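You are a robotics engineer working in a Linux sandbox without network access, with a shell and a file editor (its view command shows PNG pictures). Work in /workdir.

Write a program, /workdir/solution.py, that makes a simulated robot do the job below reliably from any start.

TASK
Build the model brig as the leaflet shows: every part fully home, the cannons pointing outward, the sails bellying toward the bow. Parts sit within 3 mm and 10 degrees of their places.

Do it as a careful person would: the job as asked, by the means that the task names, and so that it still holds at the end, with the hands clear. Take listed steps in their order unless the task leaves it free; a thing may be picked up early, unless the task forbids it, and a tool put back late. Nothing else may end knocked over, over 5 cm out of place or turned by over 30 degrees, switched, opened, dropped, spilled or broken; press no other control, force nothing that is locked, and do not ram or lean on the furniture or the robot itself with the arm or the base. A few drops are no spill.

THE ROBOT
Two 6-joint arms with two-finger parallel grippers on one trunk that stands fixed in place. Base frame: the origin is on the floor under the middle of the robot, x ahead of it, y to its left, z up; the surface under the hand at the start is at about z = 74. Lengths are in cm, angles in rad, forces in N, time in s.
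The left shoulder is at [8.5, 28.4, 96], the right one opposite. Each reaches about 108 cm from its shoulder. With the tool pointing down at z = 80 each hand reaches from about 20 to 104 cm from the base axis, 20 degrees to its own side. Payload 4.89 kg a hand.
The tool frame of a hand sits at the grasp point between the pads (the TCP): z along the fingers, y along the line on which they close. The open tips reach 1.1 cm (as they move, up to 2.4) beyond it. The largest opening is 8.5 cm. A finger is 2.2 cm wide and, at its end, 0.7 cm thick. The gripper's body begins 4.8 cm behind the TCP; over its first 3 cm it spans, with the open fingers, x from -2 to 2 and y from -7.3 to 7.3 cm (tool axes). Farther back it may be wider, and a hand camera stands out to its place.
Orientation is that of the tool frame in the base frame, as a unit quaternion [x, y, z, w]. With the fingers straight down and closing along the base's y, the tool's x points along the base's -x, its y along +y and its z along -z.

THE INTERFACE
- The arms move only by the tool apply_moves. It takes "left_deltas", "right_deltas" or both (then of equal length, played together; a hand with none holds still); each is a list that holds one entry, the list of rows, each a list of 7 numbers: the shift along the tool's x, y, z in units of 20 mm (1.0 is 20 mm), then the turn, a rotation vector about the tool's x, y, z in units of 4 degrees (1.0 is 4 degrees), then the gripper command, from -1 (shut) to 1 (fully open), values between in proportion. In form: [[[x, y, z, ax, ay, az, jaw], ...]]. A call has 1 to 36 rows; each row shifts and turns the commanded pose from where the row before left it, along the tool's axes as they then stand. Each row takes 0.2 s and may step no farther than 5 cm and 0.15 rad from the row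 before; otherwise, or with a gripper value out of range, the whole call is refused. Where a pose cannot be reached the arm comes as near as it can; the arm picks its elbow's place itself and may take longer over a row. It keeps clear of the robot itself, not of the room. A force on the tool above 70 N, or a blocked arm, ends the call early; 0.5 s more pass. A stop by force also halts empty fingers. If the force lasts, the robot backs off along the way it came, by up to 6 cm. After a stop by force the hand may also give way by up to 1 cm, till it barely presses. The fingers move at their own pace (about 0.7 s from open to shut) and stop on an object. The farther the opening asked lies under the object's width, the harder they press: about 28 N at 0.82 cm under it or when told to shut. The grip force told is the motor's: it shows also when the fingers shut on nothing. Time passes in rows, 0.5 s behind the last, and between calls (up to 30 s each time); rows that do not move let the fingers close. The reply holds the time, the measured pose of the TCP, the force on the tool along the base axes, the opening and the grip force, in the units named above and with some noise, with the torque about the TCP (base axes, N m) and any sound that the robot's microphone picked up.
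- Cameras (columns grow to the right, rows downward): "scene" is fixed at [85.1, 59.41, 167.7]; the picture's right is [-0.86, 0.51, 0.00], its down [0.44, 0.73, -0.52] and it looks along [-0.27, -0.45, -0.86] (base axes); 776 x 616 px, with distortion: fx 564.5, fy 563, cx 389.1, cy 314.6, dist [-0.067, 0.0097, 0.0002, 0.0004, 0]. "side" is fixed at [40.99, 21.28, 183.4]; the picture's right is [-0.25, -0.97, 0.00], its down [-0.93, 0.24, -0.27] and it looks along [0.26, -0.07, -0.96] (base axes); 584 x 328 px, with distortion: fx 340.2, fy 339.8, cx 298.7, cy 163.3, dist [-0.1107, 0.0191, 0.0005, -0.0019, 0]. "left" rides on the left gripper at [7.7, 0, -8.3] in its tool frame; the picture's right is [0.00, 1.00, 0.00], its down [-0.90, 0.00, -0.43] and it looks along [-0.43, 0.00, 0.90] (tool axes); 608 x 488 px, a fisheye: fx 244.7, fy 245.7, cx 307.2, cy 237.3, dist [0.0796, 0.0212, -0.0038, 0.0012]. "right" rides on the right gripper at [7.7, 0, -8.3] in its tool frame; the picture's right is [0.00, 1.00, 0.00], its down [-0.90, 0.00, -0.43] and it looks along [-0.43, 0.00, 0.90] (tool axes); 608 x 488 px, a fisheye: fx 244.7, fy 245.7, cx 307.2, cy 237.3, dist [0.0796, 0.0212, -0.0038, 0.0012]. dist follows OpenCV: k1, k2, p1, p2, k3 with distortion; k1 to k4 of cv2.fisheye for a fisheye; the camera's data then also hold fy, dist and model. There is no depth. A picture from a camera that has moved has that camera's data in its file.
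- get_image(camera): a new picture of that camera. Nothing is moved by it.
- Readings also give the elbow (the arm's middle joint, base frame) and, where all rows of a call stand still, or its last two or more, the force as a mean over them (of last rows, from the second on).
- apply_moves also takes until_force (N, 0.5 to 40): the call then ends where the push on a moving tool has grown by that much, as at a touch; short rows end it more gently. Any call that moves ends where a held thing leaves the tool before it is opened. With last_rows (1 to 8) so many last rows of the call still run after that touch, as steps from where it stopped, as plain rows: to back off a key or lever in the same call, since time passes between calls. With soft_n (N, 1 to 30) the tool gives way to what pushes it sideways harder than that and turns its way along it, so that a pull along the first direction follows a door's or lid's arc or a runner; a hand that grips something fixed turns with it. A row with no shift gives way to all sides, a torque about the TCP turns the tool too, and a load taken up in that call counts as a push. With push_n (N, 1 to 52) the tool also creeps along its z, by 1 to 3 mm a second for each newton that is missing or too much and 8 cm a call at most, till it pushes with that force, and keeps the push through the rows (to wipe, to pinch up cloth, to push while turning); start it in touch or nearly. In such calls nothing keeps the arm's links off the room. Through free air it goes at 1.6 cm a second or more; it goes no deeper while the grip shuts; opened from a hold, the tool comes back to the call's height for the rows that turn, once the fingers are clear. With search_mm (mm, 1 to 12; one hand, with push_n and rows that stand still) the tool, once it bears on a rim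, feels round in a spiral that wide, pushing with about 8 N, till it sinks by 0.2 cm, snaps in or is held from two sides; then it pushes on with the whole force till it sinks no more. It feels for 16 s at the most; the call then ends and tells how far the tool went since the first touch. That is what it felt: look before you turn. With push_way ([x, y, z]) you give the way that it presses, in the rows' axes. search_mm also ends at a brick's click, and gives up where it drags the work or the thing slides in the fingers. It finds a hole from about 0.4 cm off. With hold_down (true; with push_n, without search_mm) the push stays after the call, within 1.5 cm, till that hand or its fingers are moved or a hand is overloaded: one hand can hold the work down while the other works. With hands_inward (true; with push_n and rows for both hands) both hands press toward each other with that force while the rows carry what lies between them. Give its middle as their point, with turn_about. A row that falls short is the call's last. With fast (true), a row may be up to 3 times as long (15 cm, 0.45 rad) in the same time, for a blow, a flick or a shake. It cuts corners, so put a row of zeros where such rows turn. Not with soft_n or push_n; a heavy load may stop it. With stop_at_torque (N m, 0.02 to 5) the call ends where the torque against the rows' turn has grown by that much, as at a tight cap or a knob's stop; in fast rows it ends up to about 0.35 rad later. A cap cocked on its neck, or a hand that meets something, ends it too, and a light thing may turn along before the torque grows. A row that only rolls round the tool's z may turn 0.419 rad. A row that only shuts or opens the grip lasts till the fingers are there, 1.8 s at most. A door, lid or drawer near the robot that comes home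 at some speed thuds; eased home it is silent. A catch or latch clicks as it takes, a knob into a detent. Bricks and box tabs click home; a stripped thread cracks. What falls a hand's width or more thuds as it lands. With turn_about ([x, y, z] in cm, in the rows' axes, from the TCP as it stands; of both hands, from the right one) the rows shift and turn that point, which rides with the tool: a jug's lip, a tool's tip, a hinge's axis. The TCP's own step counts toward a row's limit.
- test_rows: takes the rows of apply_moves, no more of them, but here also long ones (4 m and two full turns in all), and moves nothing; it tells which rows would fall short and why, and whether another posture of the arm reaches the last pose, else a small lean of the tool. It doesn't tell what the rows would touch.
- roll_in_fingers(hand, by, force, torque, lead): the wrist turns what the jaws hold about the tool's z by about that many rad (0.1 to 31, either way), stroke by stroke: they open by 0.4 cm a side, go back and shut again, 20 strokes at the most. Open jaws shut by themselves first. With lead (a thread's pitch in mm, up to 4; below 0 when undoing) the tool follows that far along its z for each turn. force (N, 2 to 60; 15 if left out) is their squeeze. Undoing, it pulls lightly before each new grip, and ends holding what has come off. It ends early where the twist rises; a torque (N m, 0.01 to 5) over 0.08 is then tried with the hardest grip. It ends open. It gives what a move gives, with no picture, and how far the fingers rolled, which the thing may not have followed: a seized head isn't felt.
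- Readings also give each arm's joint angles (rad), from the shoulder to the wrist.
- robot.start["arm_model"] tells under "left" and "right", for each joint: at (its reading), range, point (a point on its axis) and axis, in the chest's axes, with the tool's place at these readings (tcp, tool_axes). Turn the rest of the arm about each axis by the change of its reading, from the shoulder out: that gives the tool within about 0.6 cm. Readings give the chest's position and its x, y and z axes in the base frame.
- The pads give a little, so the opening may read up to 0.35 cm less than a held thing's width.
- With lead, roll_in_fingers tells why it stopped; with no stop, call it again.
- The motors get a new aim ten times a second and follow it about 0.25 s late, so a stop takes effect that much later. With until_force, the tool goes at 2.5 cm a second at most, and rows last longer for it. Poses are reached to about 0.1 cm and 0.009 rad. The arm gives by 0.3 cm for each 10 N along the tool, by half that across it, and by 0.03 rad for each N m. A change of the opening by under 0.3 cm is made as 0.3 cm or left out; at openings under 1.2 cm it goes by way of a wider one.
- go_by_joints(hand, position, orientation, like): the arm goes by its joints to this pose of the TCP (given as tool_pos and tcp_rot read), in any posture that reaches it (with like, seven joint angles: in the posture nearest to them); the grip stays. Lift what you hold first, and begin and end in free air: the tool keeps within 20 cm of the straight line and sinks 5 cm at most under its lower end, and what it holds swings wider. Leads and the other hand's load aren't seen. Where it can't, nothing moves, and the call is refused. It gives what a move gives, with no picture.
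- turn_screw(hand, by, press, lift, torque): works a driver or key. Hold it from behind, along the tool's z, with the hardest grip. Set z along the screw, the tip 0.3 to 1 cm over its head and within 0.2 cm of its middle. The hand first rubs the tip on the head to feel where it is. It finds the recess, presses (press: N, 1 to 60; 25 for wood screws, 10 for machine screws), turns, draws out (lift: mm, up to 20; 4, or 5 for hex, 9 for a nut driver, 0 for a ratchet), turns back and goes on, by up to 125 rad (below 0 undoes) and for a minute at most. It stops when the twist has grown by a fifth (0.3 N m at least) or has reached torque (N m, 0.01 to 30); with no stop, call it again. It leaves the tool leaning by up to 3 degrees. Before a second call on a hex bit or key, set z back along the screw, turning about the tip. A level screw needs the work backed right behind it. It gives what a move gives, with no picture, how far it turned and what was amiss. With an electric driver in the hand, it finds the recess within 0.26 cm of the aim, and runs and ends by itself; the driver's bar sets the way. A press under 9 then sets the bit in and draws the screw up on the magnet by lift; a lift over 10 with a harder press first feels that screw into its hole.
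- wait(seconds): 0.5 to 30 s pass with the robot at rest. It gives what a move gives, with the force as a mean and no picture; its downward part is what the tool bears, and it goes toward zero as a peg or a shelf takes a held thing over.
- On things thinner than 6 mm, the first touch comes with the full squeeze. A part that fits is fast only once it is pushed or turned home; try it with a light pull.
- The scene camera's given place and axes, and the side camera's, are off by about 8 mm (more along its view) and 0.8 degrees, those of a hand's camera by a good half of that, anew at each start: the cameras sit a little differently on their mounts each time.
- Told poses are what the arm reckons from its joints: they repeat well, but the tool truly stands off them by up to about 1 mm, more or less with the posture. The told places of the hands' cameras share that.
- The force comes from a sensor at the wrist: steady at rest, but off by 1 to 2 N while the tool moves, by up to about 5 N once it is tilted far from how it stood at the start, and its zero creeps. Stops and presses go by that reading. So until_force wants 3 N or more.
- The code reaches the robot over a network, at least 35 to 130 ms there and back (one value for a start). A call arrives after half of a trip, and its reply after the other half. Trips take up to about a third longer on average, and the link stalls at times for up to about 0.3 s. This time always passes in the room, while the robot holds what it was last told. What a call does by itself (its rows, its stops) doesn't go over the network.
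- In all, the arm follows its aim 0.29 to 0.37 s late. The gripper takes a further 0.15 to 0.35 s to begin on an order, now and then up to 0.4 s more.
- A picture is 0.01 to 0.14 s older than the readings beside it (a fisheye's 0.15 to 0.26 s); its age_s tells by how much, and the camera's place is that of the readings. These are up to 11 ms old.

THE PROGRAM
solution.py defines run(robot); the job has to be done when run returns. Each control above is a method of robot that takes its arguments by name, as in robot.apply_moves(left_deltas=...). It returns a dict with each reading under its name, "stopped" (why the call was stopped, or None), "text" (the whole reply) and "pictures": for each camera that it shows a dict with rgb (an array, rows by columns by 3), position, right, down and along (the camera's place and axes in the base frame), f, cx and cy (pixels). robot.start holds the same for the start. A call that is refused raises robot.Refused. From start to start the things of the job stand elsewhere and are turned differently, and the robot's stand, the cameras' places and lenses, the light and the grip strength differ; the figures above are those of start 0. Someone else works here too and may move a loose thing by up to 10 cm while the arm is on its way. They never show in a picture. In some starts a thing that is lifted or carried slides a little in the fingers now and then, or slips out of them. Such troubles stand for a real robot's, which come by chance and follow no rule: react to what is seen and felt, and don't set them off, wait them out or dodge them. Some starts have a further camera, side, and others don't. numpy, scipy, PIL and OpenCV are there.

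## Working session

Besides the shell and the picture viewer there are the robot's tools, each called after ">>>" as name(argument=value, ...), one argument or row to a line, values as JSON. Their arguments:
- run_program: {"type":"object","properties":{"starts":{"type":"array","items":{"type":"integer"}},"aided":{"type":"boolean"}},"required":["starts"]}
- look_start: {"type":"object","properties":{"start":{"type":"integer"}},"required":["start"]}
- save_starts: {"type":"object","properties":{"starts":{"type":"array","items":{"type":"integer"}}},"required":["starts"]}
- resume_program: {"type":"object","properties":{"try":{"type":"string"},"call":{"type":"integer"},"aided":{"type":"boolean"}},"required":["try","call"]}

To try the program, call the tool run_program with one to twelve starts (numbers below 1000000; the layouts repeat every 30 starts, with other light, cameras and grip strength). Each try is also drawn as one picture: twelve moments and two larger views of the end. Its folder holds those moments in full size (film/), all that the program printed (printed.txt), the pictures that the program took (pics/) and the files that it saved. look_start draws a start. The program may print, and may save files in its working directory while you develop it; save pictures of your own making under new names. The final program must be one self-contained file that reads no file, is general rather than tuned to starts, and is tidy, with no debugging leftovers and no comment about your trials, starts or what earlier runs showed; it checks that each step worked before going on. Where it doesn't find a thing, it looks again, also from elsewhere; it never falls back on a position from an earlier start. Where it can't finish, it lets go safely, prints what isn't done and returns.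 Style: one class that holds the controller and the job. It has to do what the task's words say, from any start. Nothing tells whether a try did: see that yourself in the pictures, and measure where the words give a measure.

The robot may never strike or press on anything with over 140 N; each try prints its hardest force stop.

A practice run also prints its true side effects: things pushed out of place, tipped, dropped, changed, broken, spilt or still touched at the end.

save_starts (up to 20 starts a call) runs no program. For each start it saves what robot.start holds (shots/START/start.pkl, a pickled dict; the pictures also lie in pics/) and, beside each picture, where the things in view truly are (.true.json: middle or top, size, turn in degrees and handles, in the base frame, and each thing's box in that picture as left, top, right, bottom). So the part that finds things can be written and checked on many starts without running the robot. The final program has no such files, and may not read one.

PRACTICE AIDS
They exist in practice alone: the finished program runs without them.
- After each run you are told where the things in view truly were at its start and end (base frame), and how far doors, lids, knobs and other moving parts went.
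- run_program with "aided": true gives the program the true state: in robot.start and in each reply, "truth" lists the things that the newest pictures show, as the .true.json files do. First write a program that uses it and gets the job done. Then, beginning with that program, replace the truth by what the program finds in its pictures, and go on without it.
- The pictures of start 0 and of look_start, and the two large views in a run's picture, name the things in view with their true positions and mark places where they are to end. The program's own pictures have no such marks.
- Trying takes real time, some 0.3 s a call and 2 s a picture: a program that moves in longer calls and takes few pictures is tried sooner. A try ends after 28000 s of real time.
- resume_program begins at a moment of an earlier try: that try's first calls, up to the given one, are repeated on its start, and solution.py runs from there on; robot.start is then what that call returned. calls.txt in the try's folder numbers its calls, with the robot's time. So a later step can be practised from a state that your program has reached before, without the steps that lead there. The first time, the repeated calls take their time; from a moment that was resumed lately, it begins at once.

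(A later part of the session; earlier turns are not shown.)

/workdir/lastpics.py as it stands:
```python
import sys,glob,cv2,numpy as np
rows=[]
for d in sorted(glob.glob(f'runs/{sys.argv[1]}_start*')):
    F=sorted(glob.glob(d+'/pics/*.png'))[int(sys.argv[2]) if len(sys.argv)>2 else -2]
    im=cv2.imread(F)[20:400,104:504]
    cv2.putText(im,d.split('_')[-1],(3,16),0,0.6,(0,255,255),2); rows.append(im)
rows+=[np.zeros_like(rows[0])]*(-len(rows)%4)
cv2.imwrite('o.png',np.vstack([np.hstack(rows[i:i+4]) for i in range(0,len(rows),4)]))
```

View /workdir/o.png

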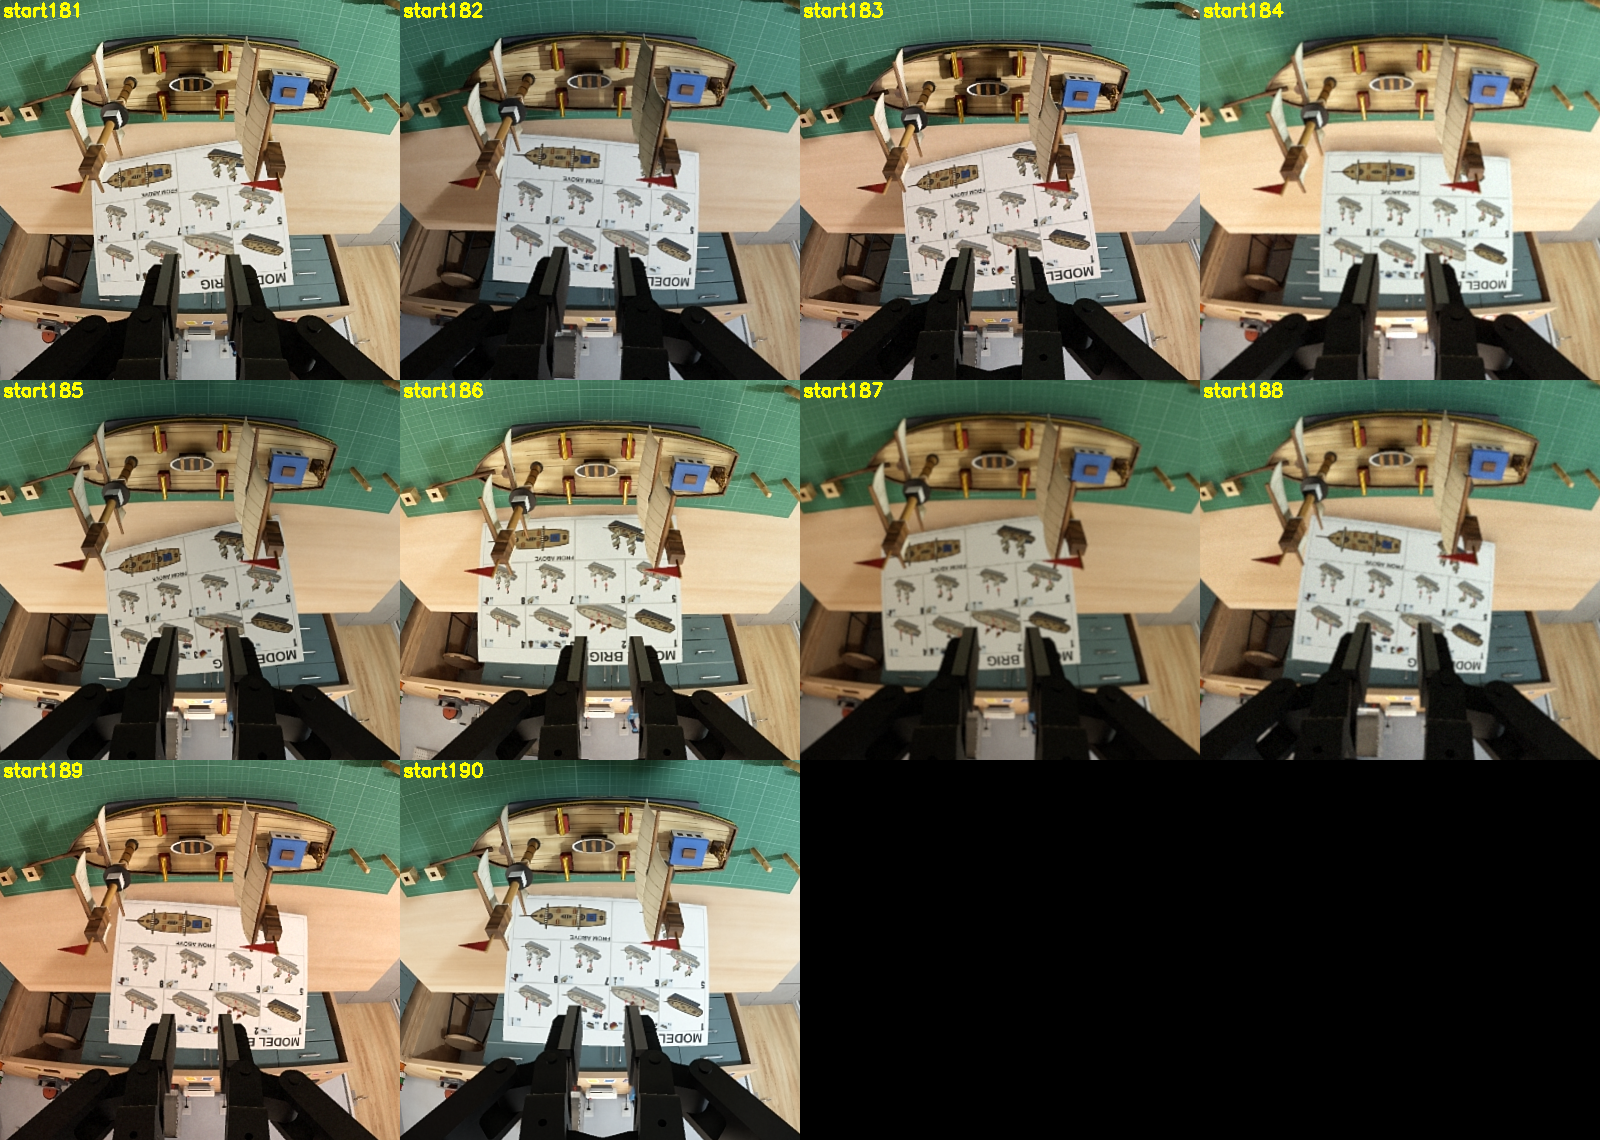

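>>> run_program(
  starts=[191,192,193,194,195,196,197,198,199,200],
)

```text
start 191: the program ran to its end; ended at 802 s after 386 calls; force stops 0; side effects: none; picture: runs/047_start191/film.png
truly, at the start (base frame, cm): ship cannon middle [45.6, 7.6, 76.1], turned -112.0 degrees; ship cannon middle [55.2, 30.3, 76.1], turned -135.0 degrees; ship cannon middle [53.5, 19.6, 76.1], turned -121.0 degrees; ship cannon middle [55.5, 12.3, 76.1], turned -97.0 degrees; deck house middle [46.7, 0.4, 76.7], turned -32.0 degrees; ship boat middle [53.7, 7.2, 76.0], turned 15.0 degrees; ship helm middle [45.4, -7.4, 76.8], turned 64.0 degrees; thick mast middle [71.0, -22.0, 80.9], turned -90.0 degrees; wide sail middle [68.0, 46.2, 78.9], turned -90.0 degrees; topmast middle [63.5, -31.1, 79.5], turned -55.0 degrees; narrow sail middle [52.0, 46.2, 79.1], turned -90.0 degrees; pennant middle [46.1, -20.1, 76.8], turned 24.0 degrees; thick mast middle [71.0, -29.0, 80.9], turned -90.0 degrees; wide sail middle [68.0, 38.7, 78.9], turned -90.0 degrees; topmast middle [54.6, -16.2, 79.5], turned -141.0 degrees; narrow sail middle [52.0, 38.7, 79.1], turned -90.0 degrees
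truly, at the end (base frame, cm): ship cannon middle [61.3, 6.1, 82.9], turned -90.0 degrees; ship cannon middle [68.7, 14.6, 82.9], turned 90.0 degrees; ship cannon middle [61.3, 14.6, 82.9], turned -90.0 degrees; ship cannon middle [68.7, 6.1, 82.9], turned 91.0 degrees; deck house middle [65.0, 23.4, 83.5], turned 90.0 degrees; ship boat middle [65.0, 10.3, 82.8], turned -90.0 degrees; ship helm middle [65.0, 28.5, 83.6], turned 90.0 degrees; thick mast middle [65.0, 18.4, 86.1], turned -90.0 degrees; wide sail middle [65.0, 17.6, 88.0], turned -90.0 degrees; topmast middle [65.0, 1.6, 95.6], turned -90.0 degrees; narrow sail middle [65.0, 17.5, 96.4], turned -89.0 degrees; pennant middle [65.0, 16.9, 101.0], turned -90.0 degrees; thick mast middle [65.0, 1.6, 86.1], turned -90.0 degrees; wide sail middle [65.0, 0.8, 88.0], turned -90.0 degrees; topmast middle [65.0, 18.3, 95.6], turned -89.0 degrees; narrow sail middle [65.1, 0.7, 96.4], turned -90.0 degrees
The brig is built.

start 192: the program ran to its end; ended at 793 s after 397 calls; force stops 0; side effects: none; picture: runs/047_start192/film.png
truly, at the start (base frame, cm): ship cannon middle [83.9, 35.4, 75.4], turned 49.0 degrees; ship cannon middle [56.5, -9.8, 76.1], turned -14.0 degrees; ship cannon middle [59.3, 12.5, 76.1], turned 90.0 degrees; ship cannon middle [58.0, 4.7, 76.1], turned -87.0 degrees; deck house middle [50.3, 12.0, 76.7], turned 80.0 degrees; ship boat middle [57.1, -0.4, 76.0], turned 165.0 degrees; ship helm middle [48.8, 4.0, 76.8], turned 113.0 degrees; thick mast middle [76.0, -27.0, 80.9], turned -90.0 degrees; wide sail middle [73.0, 41.2, 78.9], turned -90.0 degrees; topmast middle [63.4, -23.6, 79.5], turned 173.0 degrees; narrow sail middle [57.0, 41.2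, 79.1], turned -90.0 degrees; pennant middle [49.9, -22.4, 76.8], turned -146.0 degrees; thick mast middle [76.0, -34.0, 80.9], turned -90.0 degrees; wide sail middle [73.0, 33.7, 78.9], turned -90.0 degrees; topmast middle [68.0, -29.5, 79.5], turned -10.0 degrees; narrow sail middle [57.0, 33.7, 79.1], turned -90.0 degrees
truly, at the end (base frame, cm): ship cannon middle [73.7, 1.0, 82.9], turned 90.0 degrees; ship cannon middle [66.3, 9.5, 82.9], turned -90.0 degrees; ship cannon middle [73.7, 9.5, 82.9], turned 91.0 degrees; ship cannon middle [66.3, 1.0, 82.9], turned -90.0 degrees; deck house middle [70.0, 18.3, 83.5], turned 90.0 degrees; ship boat middle [70.0, 5.3, 82.8], turned 90.0 degrees; ship helm middle [70.0, 23.4, 83.6], turned -90.0 degrees; thick mast middle [70.0, 13.3, 86.1], turned -90.0 degrees; wide sail middle [70.0, 12.5, 88.0], turned -90.0 degrees; topmast middle [70.1, -3.5, 95.6], turned -180.0 degrees; narrow sail middle [70.0, 12.4, 96.4], turned -90.0 degrees; pennant middle [70.0, -4.9, 101.0], turned -90.0 degrees; thick mast middle [70.0, -3.5, 86.1], turned -90.0 degrees; wide sail middle [70.1, -4.4, 88.0], turned -90.0 degrees; topmast middle [70.0, 13.3, 95.5], turned 0.0 degrees; narrow sail middle [70.0, -4.4, 96.4], turned -90.0 degrees
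The brig is built.

start 193: the program ran to its end; ended at 852 s after 428 calls; force stops 0; side effects: none; picture: runs/047_start193/film.png
truly, at the start (base frame, cm): ship cannon middle [58.8, 29.3, 76.1], turned 91.0 degrees; ship cannon middle [54.0, 14.3, 76.1], turned 173.0 degrees; ship cannon middle [67.0, 9.0, 76.1], turned -8.0 degrees; ship cannon middle [60.7, 9.4, 76.1], turned -81.0 degrees; deck house middle [59.0, -10.3, 76.7], turned -7.0 degrees; ship boat middle [64.2, -1.5, 76.0], turned -4.0 degrees; ship helm middle [72.9, -39.2, 76.8], turned 154.0 degrees; thick mast middle [81.0, -27.0, 80.9], turned -90.0 degrees; wide sail middle [78.0, 41.2, 78.9], turned -90.0 degrees; topmast middle [67.7, -28.0, 79.5], turned -5.0 degrees; narrow sail middle [62.0, 41.2, 79.1], turned -90.0 degrees; pennant middle [76.0, -33.4, 76.8], turned -180.0 degrees; thick mast middle [81.0, -34.0, 80.9], turned -90.0 degrees; wide sail middle [78.0, 33.7, 78.9], turned -90.0 degrees; topmast middle [64.6, -35.4, 79.5], turned 123.0 degrees; narrow sail middle [62.0, 33.7, 79.1], turned -90.0 degrees
truly, at the end (base frame, cm): ship cannon middle [78.7, 9.5, 82.9], turned 90.0 degrees; ship cannon middle [71.3, 1.0, 82.9], turned -90.0 degrees; ship cannon middle [78.7, 1.0, 82.9], turned 91.0 degrees; ship cannon middle [71.3, 9.5, 82.9], turned -90.0 degrees; deck house middle [75.0, 18.3, 83.5], turned -90.0 degrees; ship boat middle [75.0, 5.3, 82.8], turned -90.0 degrees; ship helm middle [75.0, 23.4, 83.6], turned 90.0 degrees; thick mast middle [75.0, 13.3, 86.1], turned -90.0 degrees; wide sail middle [75.0, -4.4, 88.0], turned -90.0 degrees; topmast middle [75.0, -3.6, 95.5], turned 0.0 degrees; narrow sail middle [75.1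, 12.3, 96.4], turned -90.0 degrees; pennant middle [75.1, -5.0, 101.0], turned -90.0 degrees; thick mast middle [75.0, -3.5, 86.1], turned -90.0 degrees; wide sail middle [75.0, 12.4, 88.0], turned -90.0 degrees; topmast middle [75.0, 13.2, 95.6], turned 90.0 degrees; narrow sail middle [75.1, -4.4, 96.4], turned -90.0 degrees
The brig is built.

start 194: the program ran to its end; ended at 939 s after 455 calls; force stops 0; side effects: none; picture: runs/047_start194/film.png
truly, at the start (base frame, cm): ship cannon middle [46.7, 14.0, 75.3], turned 9.0 degrees; ship cannon middle [60.2, 28.5, 76.1], turned 27.0 degrees; ship cannon middle [59.4, 18.8, 76.1], turned -42.0 degrees; ship cannon middle [55.7, 14.4, 76.1], turned -81.0 degrees; deck house middle [59.9, -1.3, 76.7], turned 151.0 degrees; ship boat middle [58.9, 7.7, 76.0], turned -56.0 degrees; ship helm middle [48.4, -4.5, 76.8], turned 107.0 degrees; thick mast middle [76.0, -22.0, 80.9], turned -90.0 degrees; wide sail middle [73.0, 46.2, 78.9], turned -90.0 degrees; topmast middle [69.9, -25.7, 79.5], turned 52.0 degrees; narrow sail middle [57.0, 46.2, 79.1], turned -90.0 degrees; pennant middle [85.0, -22.0, 74.7], turned 66.0 degrees; thick mast middle [76.0, -29.0, 80.9], turned -90.0 degrees; wide sail middle [73.0, 38.7, 78.9], turned -90.0 degrees; topmast middle [49.9, -21.4, 79.5], turned 61.0 degrees; narrow sail middle [57.0, 38.7, 79.1], turned -90.0 degrees
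truly, at the end (base frame, cm): ship cannon middle [66.3, 14.5, 82.9], turned -90.0 degrees; ship cannon middle [73.7, 6.0, 82.9], turned 90.0 degrees; ship cannon middle [73.7, 14.5, 82.9], turned 91.0 degrees; ship cannon middle [66.3, 6.0, 82.9], turned -90.0 degrees; deck house middle [70.0, 23.3, 83.5], turned 90.0 degrees; ship boat middle [70.0, 10.2, 82.8], turned -90.0 degrees; ship helm middle [70.0, 28.4, 83.6], turned 90.0 degrees; thick mast middle [70.0, 18.3, 86.1], turned -90.0 degrees; wide sail middle [70.0, 17.4, 88.0], turned -90.0 degrees; topmast middle [70.0, 1.4, 95.6], turned 90.0 degrees; narrow sail middle [70.0, 17.3, 96.4], turned -90.0 degrees; pennant middle [70.1, 16.8, 101.0], turned -90.0 degrees; thick mast middle [70.0, 1.5, 86.1], turned -90.0 degrees; wide sail middle [70.0, 0.6, 88.0], turned -90.0 degrees; topmast middle [70.0, 18.2, 95.6], turned 90.0 degrees; narrow sail middle [70.0, 0.6, 96.4], turned -90.0 degrees
The brig is built.

start 195: the program ran to its end; ended at 871 s after 410 calls; force stops 0; side effects: none; picture: runs/047_start195/film.png
truly, at the start (base frame, cm): ship cannon middle [60.4, 0.5, 76.1], turned 90.0 degrees; ship cannon middle [69.9, 46.0, 74.8], turned -114.0 degrees; ship cannon middle [66.4, 6.3, 76.1], turned 44.0 degrees; ship cannon middle [60.7, 4.4, 76.1], turned -81.0 degrees; deck house middle [57.3, -18.6, 76.7], turned -142.0 degrees; ship boat middle [61.4, -5.2, 76.0], turned -128.0 degrees; ship helm middle [55.0, -5.0, 76.8], turned -106.0 degrees; thick mast middle [81.0, -32.0, 80.9], turned -90.0 degrees; wide sail middle [78.0, 36.2, 78.9], turned -90.0 degrees; topmast middle [64.5, -28.2, 79.5], turned -144.0 degrees; narrow sail middle [62.0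, 36.2, 79.1], turned -90.0 degrees; pennant middle [75.3, -43.7, 76.8], turned -4.0 degrees; thick mast middle [81.0, -39.0, 80.9], turned -90.0 degrees; wide sail middle [78.0, 28.7, 78.9], turned -90.0 degrees; topmast middle [68.2, -34.7, 79.5], turned -114.0 degrees; narrow sail middle [62.0, 28.7, 79.1], turned -90.0 degrees
truly, at the end (base frame, cm): ship cannon middle [78.6, 4.1, 82.9], turned 89.0 degrees; ship cannon middle [71.1, -4.3, 82.9], turned -90.0 degrees; ship cannon middle [78.6, -4.3, 82.9], turned 90.0 degrees; ship cannon middle [71.2, 4.3, 82.9], turned -90.0 degrees; deck house middle [75.0, 13.0, 83.5], turned 90.0 degrees; ship boat middle [74.9, -0.1, 82.8], turned -90.0 degrees; ship helm middle [75.0, 18.1, 83.6], turned -90.0 degrees; thick mast middle [75.0, 8.0, 86.1], turned -90.0 degrees; wide sail middle [74.9, -9.6, 88.0], turned -90.0 degrees; topmast middle [75.0, 8.0, 95.6], turned 180.0 degrees; narrow sail middle [75.0, 7.1, 96.4], turned -90.0 degrees; pennant middle [74.9, -10.3, 101.0], turned -91.0 degrees; thick mast middle [74.9, -8.8, 86.1], turned -90.0 degrees; wide sail middle [75.0, 7.2, 88.0], turned -90.0 degrees; topmast middle [74.9, -8.9, 95.6], turned -90.0 degrees; narrow sail middle [74.9, -9.7, 96.4], turned -90.0 degrees
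The brig is built.

start 196: the program ran to its end; ended at 918 s after 457 calls; force stops 0; side effects: none; picture: runs/047_start196/film.png
truly, at the start (base frame, cm): ship cannon middle [60.4, 14.6, 76.1], turned 151.0 degrees; ship cannon middle [62.2, 25.2, 76.1], turned -65.0 degrees; ship cannon middle [65.7, 15.0, 76.1], turned -88.0 degrees; ship cannon middle [68.9, 9.3, 76.1], turned -33.0 degrees; deck house middle [61.4, -1.5, 76.7], turned -105.0 degrees; ship boat middle [69.4, 2.0, 76.0], turned -90.0 degrees; ship helm middle [68.9, -16.8, 76.8], turned 150.0 degrees; thick mast middle [86.0, -27.0, 80.9], turned -90.0 degrees; wide sail middle [83.0, 41.2, 78.9], turned -90.0 degrees; topmast middle [91.7, -33.8, 79.5], turned -94.0 degrees; narrow sail middle [67.0, 41.2, 79.1], turned -90.0 degrees; pennant middle [73.8, -26.5, 76.8], turned 3.0 degrees; thick mast middle [86.0, -34.0, 80.9], turned -90.0 degrees; wide sail middle [83.0, 33.7, 78.9], turned -90.0 degrees; topmast middle [64.8, -34.9, 79.5], turned 135.0 degrees; narrow sail middle [67.0, 33.7, 79.1], turned -90.0 degrees
truly, at the end (base frame, cm): ship cannon middle [83.7, 9.5, 82.9], turned 90.0 degrees; ship cannon middle [76.3, 9.5, 82.9], turned -90.0 degrees; ship cannon middle [76.3, 1.0, 82.9], turned -90.0 degrees; ship cannon middle [83.6, 1.0, 82.9], turned 90.0 degrees; deck house middle [79.9, 18.3, 83.5], turned -90.0 degrees; ship boat middle [79.9, 5.3, 82.8], turned 90.0 degrees; ship helm middle [79.9, 23.4, 83.6], turned -90.0 degrees; thick mast middle [80.0, 13.3, 86.1], turned -90.0 degrees; wide sail middle [80.0, -4.4, 88.0], turned -90.0 degrees; topmast middle [80.0, 13.3, 95.5], turned -90.0 degrees; narrow sail middle [80.0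, 12.4, 96.4], turned -90.0 degrees; pennant middle [80.1, -5.0, 101.0], turned -90.0 degrees; thick mast middle [80.0, -3.5, 86.1], turned -90.0 degrees; wide sail middle [80.0, 12.4, 88.0], turned -90.0 degrees; topmast middle [80.0, -3.6, 95.6], turned -180.0 degrees; narrow sail middle [80.1, -4.4, 96.4], turned -90.0 degrees
The brig is built.

start 197: the program ran to its end; ended at 874 s after 427 calls; force stops 0; side effects: none; picture: runs/047_start197/film.png
truly, at the start (base frame, cm): ship cannon middle [46.0, 7.4, 74.8], turned -172.0 degrees; ship cannon middle [50.7, 29.2, 76.1], turned 65.0 degrees; ship cannon middle [58.4, 26.3, 76.1], turned -87.0 degrees; ship cannon middle [58.7, 19.9, 76.1], turned 14.0 degrees; deck house middle [60.3, -0.4, 76.7], turned 3.0 degrees; ship boat middle [56.1, 8.3, 76.0], turned -106.0 degrees; ship helm middle [54.2, 1.3, 76.8], turned 66.0 degrees; thick mast middle [76.0, -17.0, 80.9], turned -90.0 degrees; wide sail middle [73.0, 51.2, 78.9], turned -90.0 degrees; topmast middle [55.0, -27.9, 79.5], turned -78.0 degrees; narrow sail middle [57.0, 51.2, 79.1], turned -90.0 degrees; pennant middle [60.9, -14.6, 76.8], turned 151.0 degrees; thick mast middle [76.0, -24.0, 80.9], turned -90.0 degrees; wide sail middle [73.0, 43.7, 78.9], turned -90.0 degrees; topmast middle [49.3, -17.4, 79.5], turned -178.0 degrees; narrow sail middle [57.0, 43.7, 79.1], turned -90.0 degrees
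truly, at the end (base frame, cm): ship cannon middle [66.4, 19.5, 82.9], turned -90.0 degrees; ship cannon middle [73.7, 11.0, 82.9], turned 91.0 degrees; ship cannon middle [66.3, 11.0, 82.9], turned -90.0 degrees; ship cannon middle [73.7, 19.5, 82.9], turned 90.0 degrees; deck house middle [70.1, 28.3, 83.5], turned -90.0 degrees; ship boat middle [70.0, 15.2, 82.8], turned -90.0 degrees; ship helm middle [70.0, 33.4, 83.6], turned 90.0 degrees; thick mast middle [70.0, 23.3, 86.1], turned -90.0 degrees; wide sail middle [70.1, 22.4, 88.0], turned -90.0 degrees; topmast middle [70.1, 6.4, 95.6], turned -90.0 degrees; narrow sail middle [70.1, 22.3, 96.4], turned -90.0 degrees; pennant middle [70.1, 5.0, 101.0], turned -90.0 degrees; thick mast middle [70.0, 6.5, 86.1], turned -90.0 degrees; wide sail middle [70.0, 5.6, 88.0], turned -90.0 degrees; topmast middle [70.1, 23.2, 95.6], turned -90.0 degrees; narrow sail middle [70.1, 5.5, 96.4], turned -90.0 degrees
The brig is built.

start 198: the program ran to its end; ended at 778 s after 391 calls; force stops 0; side effects: none; picture: runs/047_start198/film.png
truly, at the start (base frame, cm): ship cannon middle [48.9, 8.5, 76.1], turned -23.0 degrees; ship cannon middle [59.0, 14.2, 76.1], turned -45.0 degrees; ship cannon middle [61.2, 7.1, 76.1], turned 90.0 degrees; ship cannon middle [55.7, 4.4, 76.1], turned -81.0 degrees; deck house middle [49.8, -6.4, 76.7], turned 78.0 degrees; ship boat middle [57.6, -1.5, 76.0], turned -87.0 degrees; ship helm middle [61.1, -11.1, 76.8], turned 138.0 degrees; thick mast middle [76.0, -32.0, 80.9], turned -90.0 degrees; wide sail middle [73.0, 36.2, 78.9], turned -90.0 degrees; topmast middle [69.1, -29.8, 79.5], turned -37.0 degrees; narrow sail middle [57.0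, 36.2, 79.1], turned -90.0 degrees; pennant middle [58.6, -42.3, 76.8], turned -36.0 degrees; thick mast middle [76.0, -39.0, 80.9], turned -90.0 degrees; wide sail middle [73.0, 28.7, 78.9], turned -90.0 degrees; topmast middle [69.4, -38.1, 79.5], turned 115.0 degrees; narrow sail middle [57.0, 28.7, 79.1], turned -90.0 degrees
truly, at the end (base frame, cm): ship cannon middle [66.3, -3.9, 82.9], turned -90.0 degrees; ship cannon middle [73.7, -3.9, 82.9], turned 90.0 degrees; ship cannon middle [73.7, 4.5, 82.9], turned 90.0 degrees; ship cannon middle [66.3, 4.5, 82.9], turned -90.0 degrees; deck house middle [70.0, 13.3, 83.5], turned 90.0 degrees; ship boat middle [70.0, 0.3, 82.8], turned -90.0 degrees; ship helm middle [70.0, 18.4, 83.6], turned 90.0 degrees; thick mast middle [70.0, -8.5, 86.1], turned -90.0 degrees; wide sail middle [70.0, 7.4, 88.0], turned -90.0 degrees; topmast middle [70.1, 8.3, 95.5], turned 0.0 degrees; narrow sail middle [70.1, 7.4, 96.4], turned -90.0 degrees; pennant middle [70.0, -10.0, 101.0], turned -90.0 degrees; thick mast middle [70.0, 8.3, 86.1], turned -90.0 degrees; wide sail middle [70.0, -9.3, 88.0], turned -90.0 degrees; topmast middle [70.1, -8.6, 95.6], turned 90.0 degrees; narrow sail middle [70.1, -9.4, 96.4], turned -90.0 degrees
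The brig is built.

start 199: the program ran to its end; ended at 812 s after 418 calls; force stops 0; side effects: none; picture: runs/047_start199/film.png
truly, at the start (base frame, cm): ship cannon middle [42.8, 37.7, 76.1], turned -162.0 degrees; ship cannon middle [53.9, -6.0, 76.1], turned 179.0 degrees; ship cannon middle [51.0, 18.1, 76.1], turned -76.0 degrees; ship cannon middle [53.8, 13.7, 76.1], turned 59.0 degrees; deck house middle [47.6, -2.9, 76.7], turned -153.0 degrees; ship boat middle [51.5, 6.5, 76.0], turned -84.0 degrees; ship helm middle [45.0, -10.8, 76.8], turned -135.0 degrees; thick mast middle [71.0, -22.0, 80.9], turned -90.0 degrees; wide sail middle [68.0, 46.2, 78.9], turned -90.0 degrees; topmast middle [64.7, -19.0, 79.5], turned 163.0 degrees; narrow sail middle [52.0, 46.2, 79.1], turned -90.0 degrees; pennant middle [57.7, -23.0, 76.8], turned 117.0 degrees; thick mast middle [71.0, -29.0, 80.9], turned -90.0 degrees; wide sail middle [68.0, 38.7, 78.9], turned -90.0 degrees; topmast middle [59.2, -31.8, 79.5], turned 57.0 degrees; narrow sail middle [52.0, 38.7, 79.1], turned -90.0 degrees
truly, at the end (base frame, cm): ship cannon middle [68.7, 14.5, 82.9], turned 90.0 degrees; ship cannon middle [61.3, 14.5, 82.9], turned -90.0 degrees; ship cannon middle [61.3, 6.0, 82.9], turned -90.0 degrees; ship cannon middle [68.7, 6.0, 82.9], turned 90.0 degrees; deck house middle [65.0, 23.3, 83.5], turned 90.0 degrees; ship boat middle [65.0, 10.3, 82.8], turned -90.0 degrees; ship helm middle [65.0, 28.4, 83.6], turned -90.0 degrees; thick mast middle [65.0, 18.3, 86.1], turned -90.0 degrees; wide sail middle [65.0, 17.4, 88.0], turned -90.0 degrees; topmast middle [65.0, 18.2, 95.5], turned 180.0 degrees; narrow sail middle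 [65.0, 17.4, 96.4], turned -90.0 degrees; pennant middle [65.1, 16.9, 101.0], turned -90.0 degrees; thick mast middle [65.0, 1.5, 86.1], turned -90.0 degrees; wide sail middle [65.0, 0.6, 88.0], turned -90.0 degrees; topmast middle [65.0, 1.4, 95.6], turned 90.0 degrees; narrow sail middle [65.0, 0.6, 96.4], turned -90.0 degrees
The brig is built.

start 200: the program ran to its end; ended at 909 s after 448 calls; force stops 0; side effects: none; picture: runs/047_start200/film.png
truly, at the start (base frame, cm): ship cannon middle [51.6, 57.1, 76.1], turned 45.0 degrees; ship cannon middle [43.6, 44.1, 76.1], turned -3.0 degrees; ship cannon middle [56.1, 22.5, 76.1], turned -93.0 degrees; ship cannon middle [51.0, 17.9, 76.1], turned -134.0 degrees; deck house middle [45.2, 8.7, 76.7], turned 69.0 degrees; ship boat middle [54.7, 10.0, 76.0], turned 147.0 degrees; ship helm middle [45.3, -5.5, 76.8], turned -113.0 degrees; thick mast middle [71.0, -17.0, 80.9], turned -90.0 degrees; wide sail middle [68.0, 51.2, 78.9], turned -90.0 degrees; topmast middle [66.2, -16.3, 79.5], turned 37.0 degrees; narrow sail middle [52.0, 51.2, 79.1], turned -90.0 degrees; pennant middle [44.6, -23.4, 76.8], turned 179.0 degrees; thick mast middle [71.0, -24.0, 80.9], turned -90.0 degrees; wide sail middle [68.0, 43.7, 78.9], turned -90.0 degrees; topmast middle [83.7, -9.3, 75.0], turned 94.0 degrees; narrow sail middle [52.0, 43.7, 79.1], turned -90.0 degrees
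truly, at the end (base frame, cm): ship cannon middle [68.7, 11.0, 82.9], turned 90.0 degrees; ship cannon middle [68.7, 19.5, 82.9], turned 90.0 degrees; ship cannon middle [61.3, 11.0, 82.9], turned -90.0 degrees; ship cannon middle [61.3, 19.5, 82.9], turned -90.0 degrees; deck house middle [65.0, 28.3, 83.5], turned 90.0 degrees; ship boat middle [65.0, 15.3, 82.8], turned -90.0 degrees; ship helm middle [65.0, 33.4, 83.6], turned -90.0 degrees; thick mast middle [65.0, 23.3, 86.1], turned -90.0 degrees; wide sail middle [65.0, 22.4, 88.0], turned -90.0 degrees; topmast middle [65.1, 6.5, 95.5], turned 0.0 degrees; narrow sail middle [65.1, 22.3, 96.4], turned -90.0 degrees; pennant middle [65.1, 5.1, 101.0], turned -90.0 degrees; thick mast middle [65.0, 6.5, 86.1], turned -90.0 degrees; wide sail middle [65.0, 5.6, 88.0], turned -90.0 degrees; topmast middle [65.1, 23.2, 95.6], turned 90.0 degrees; narrow sail middle [65.1, 5.6, 96.4], turned -90.0 degrees
The brig is built.
```

```bash
cd /workdir; python3 lastpics.py 047 -2
```

```text
(no output)
```

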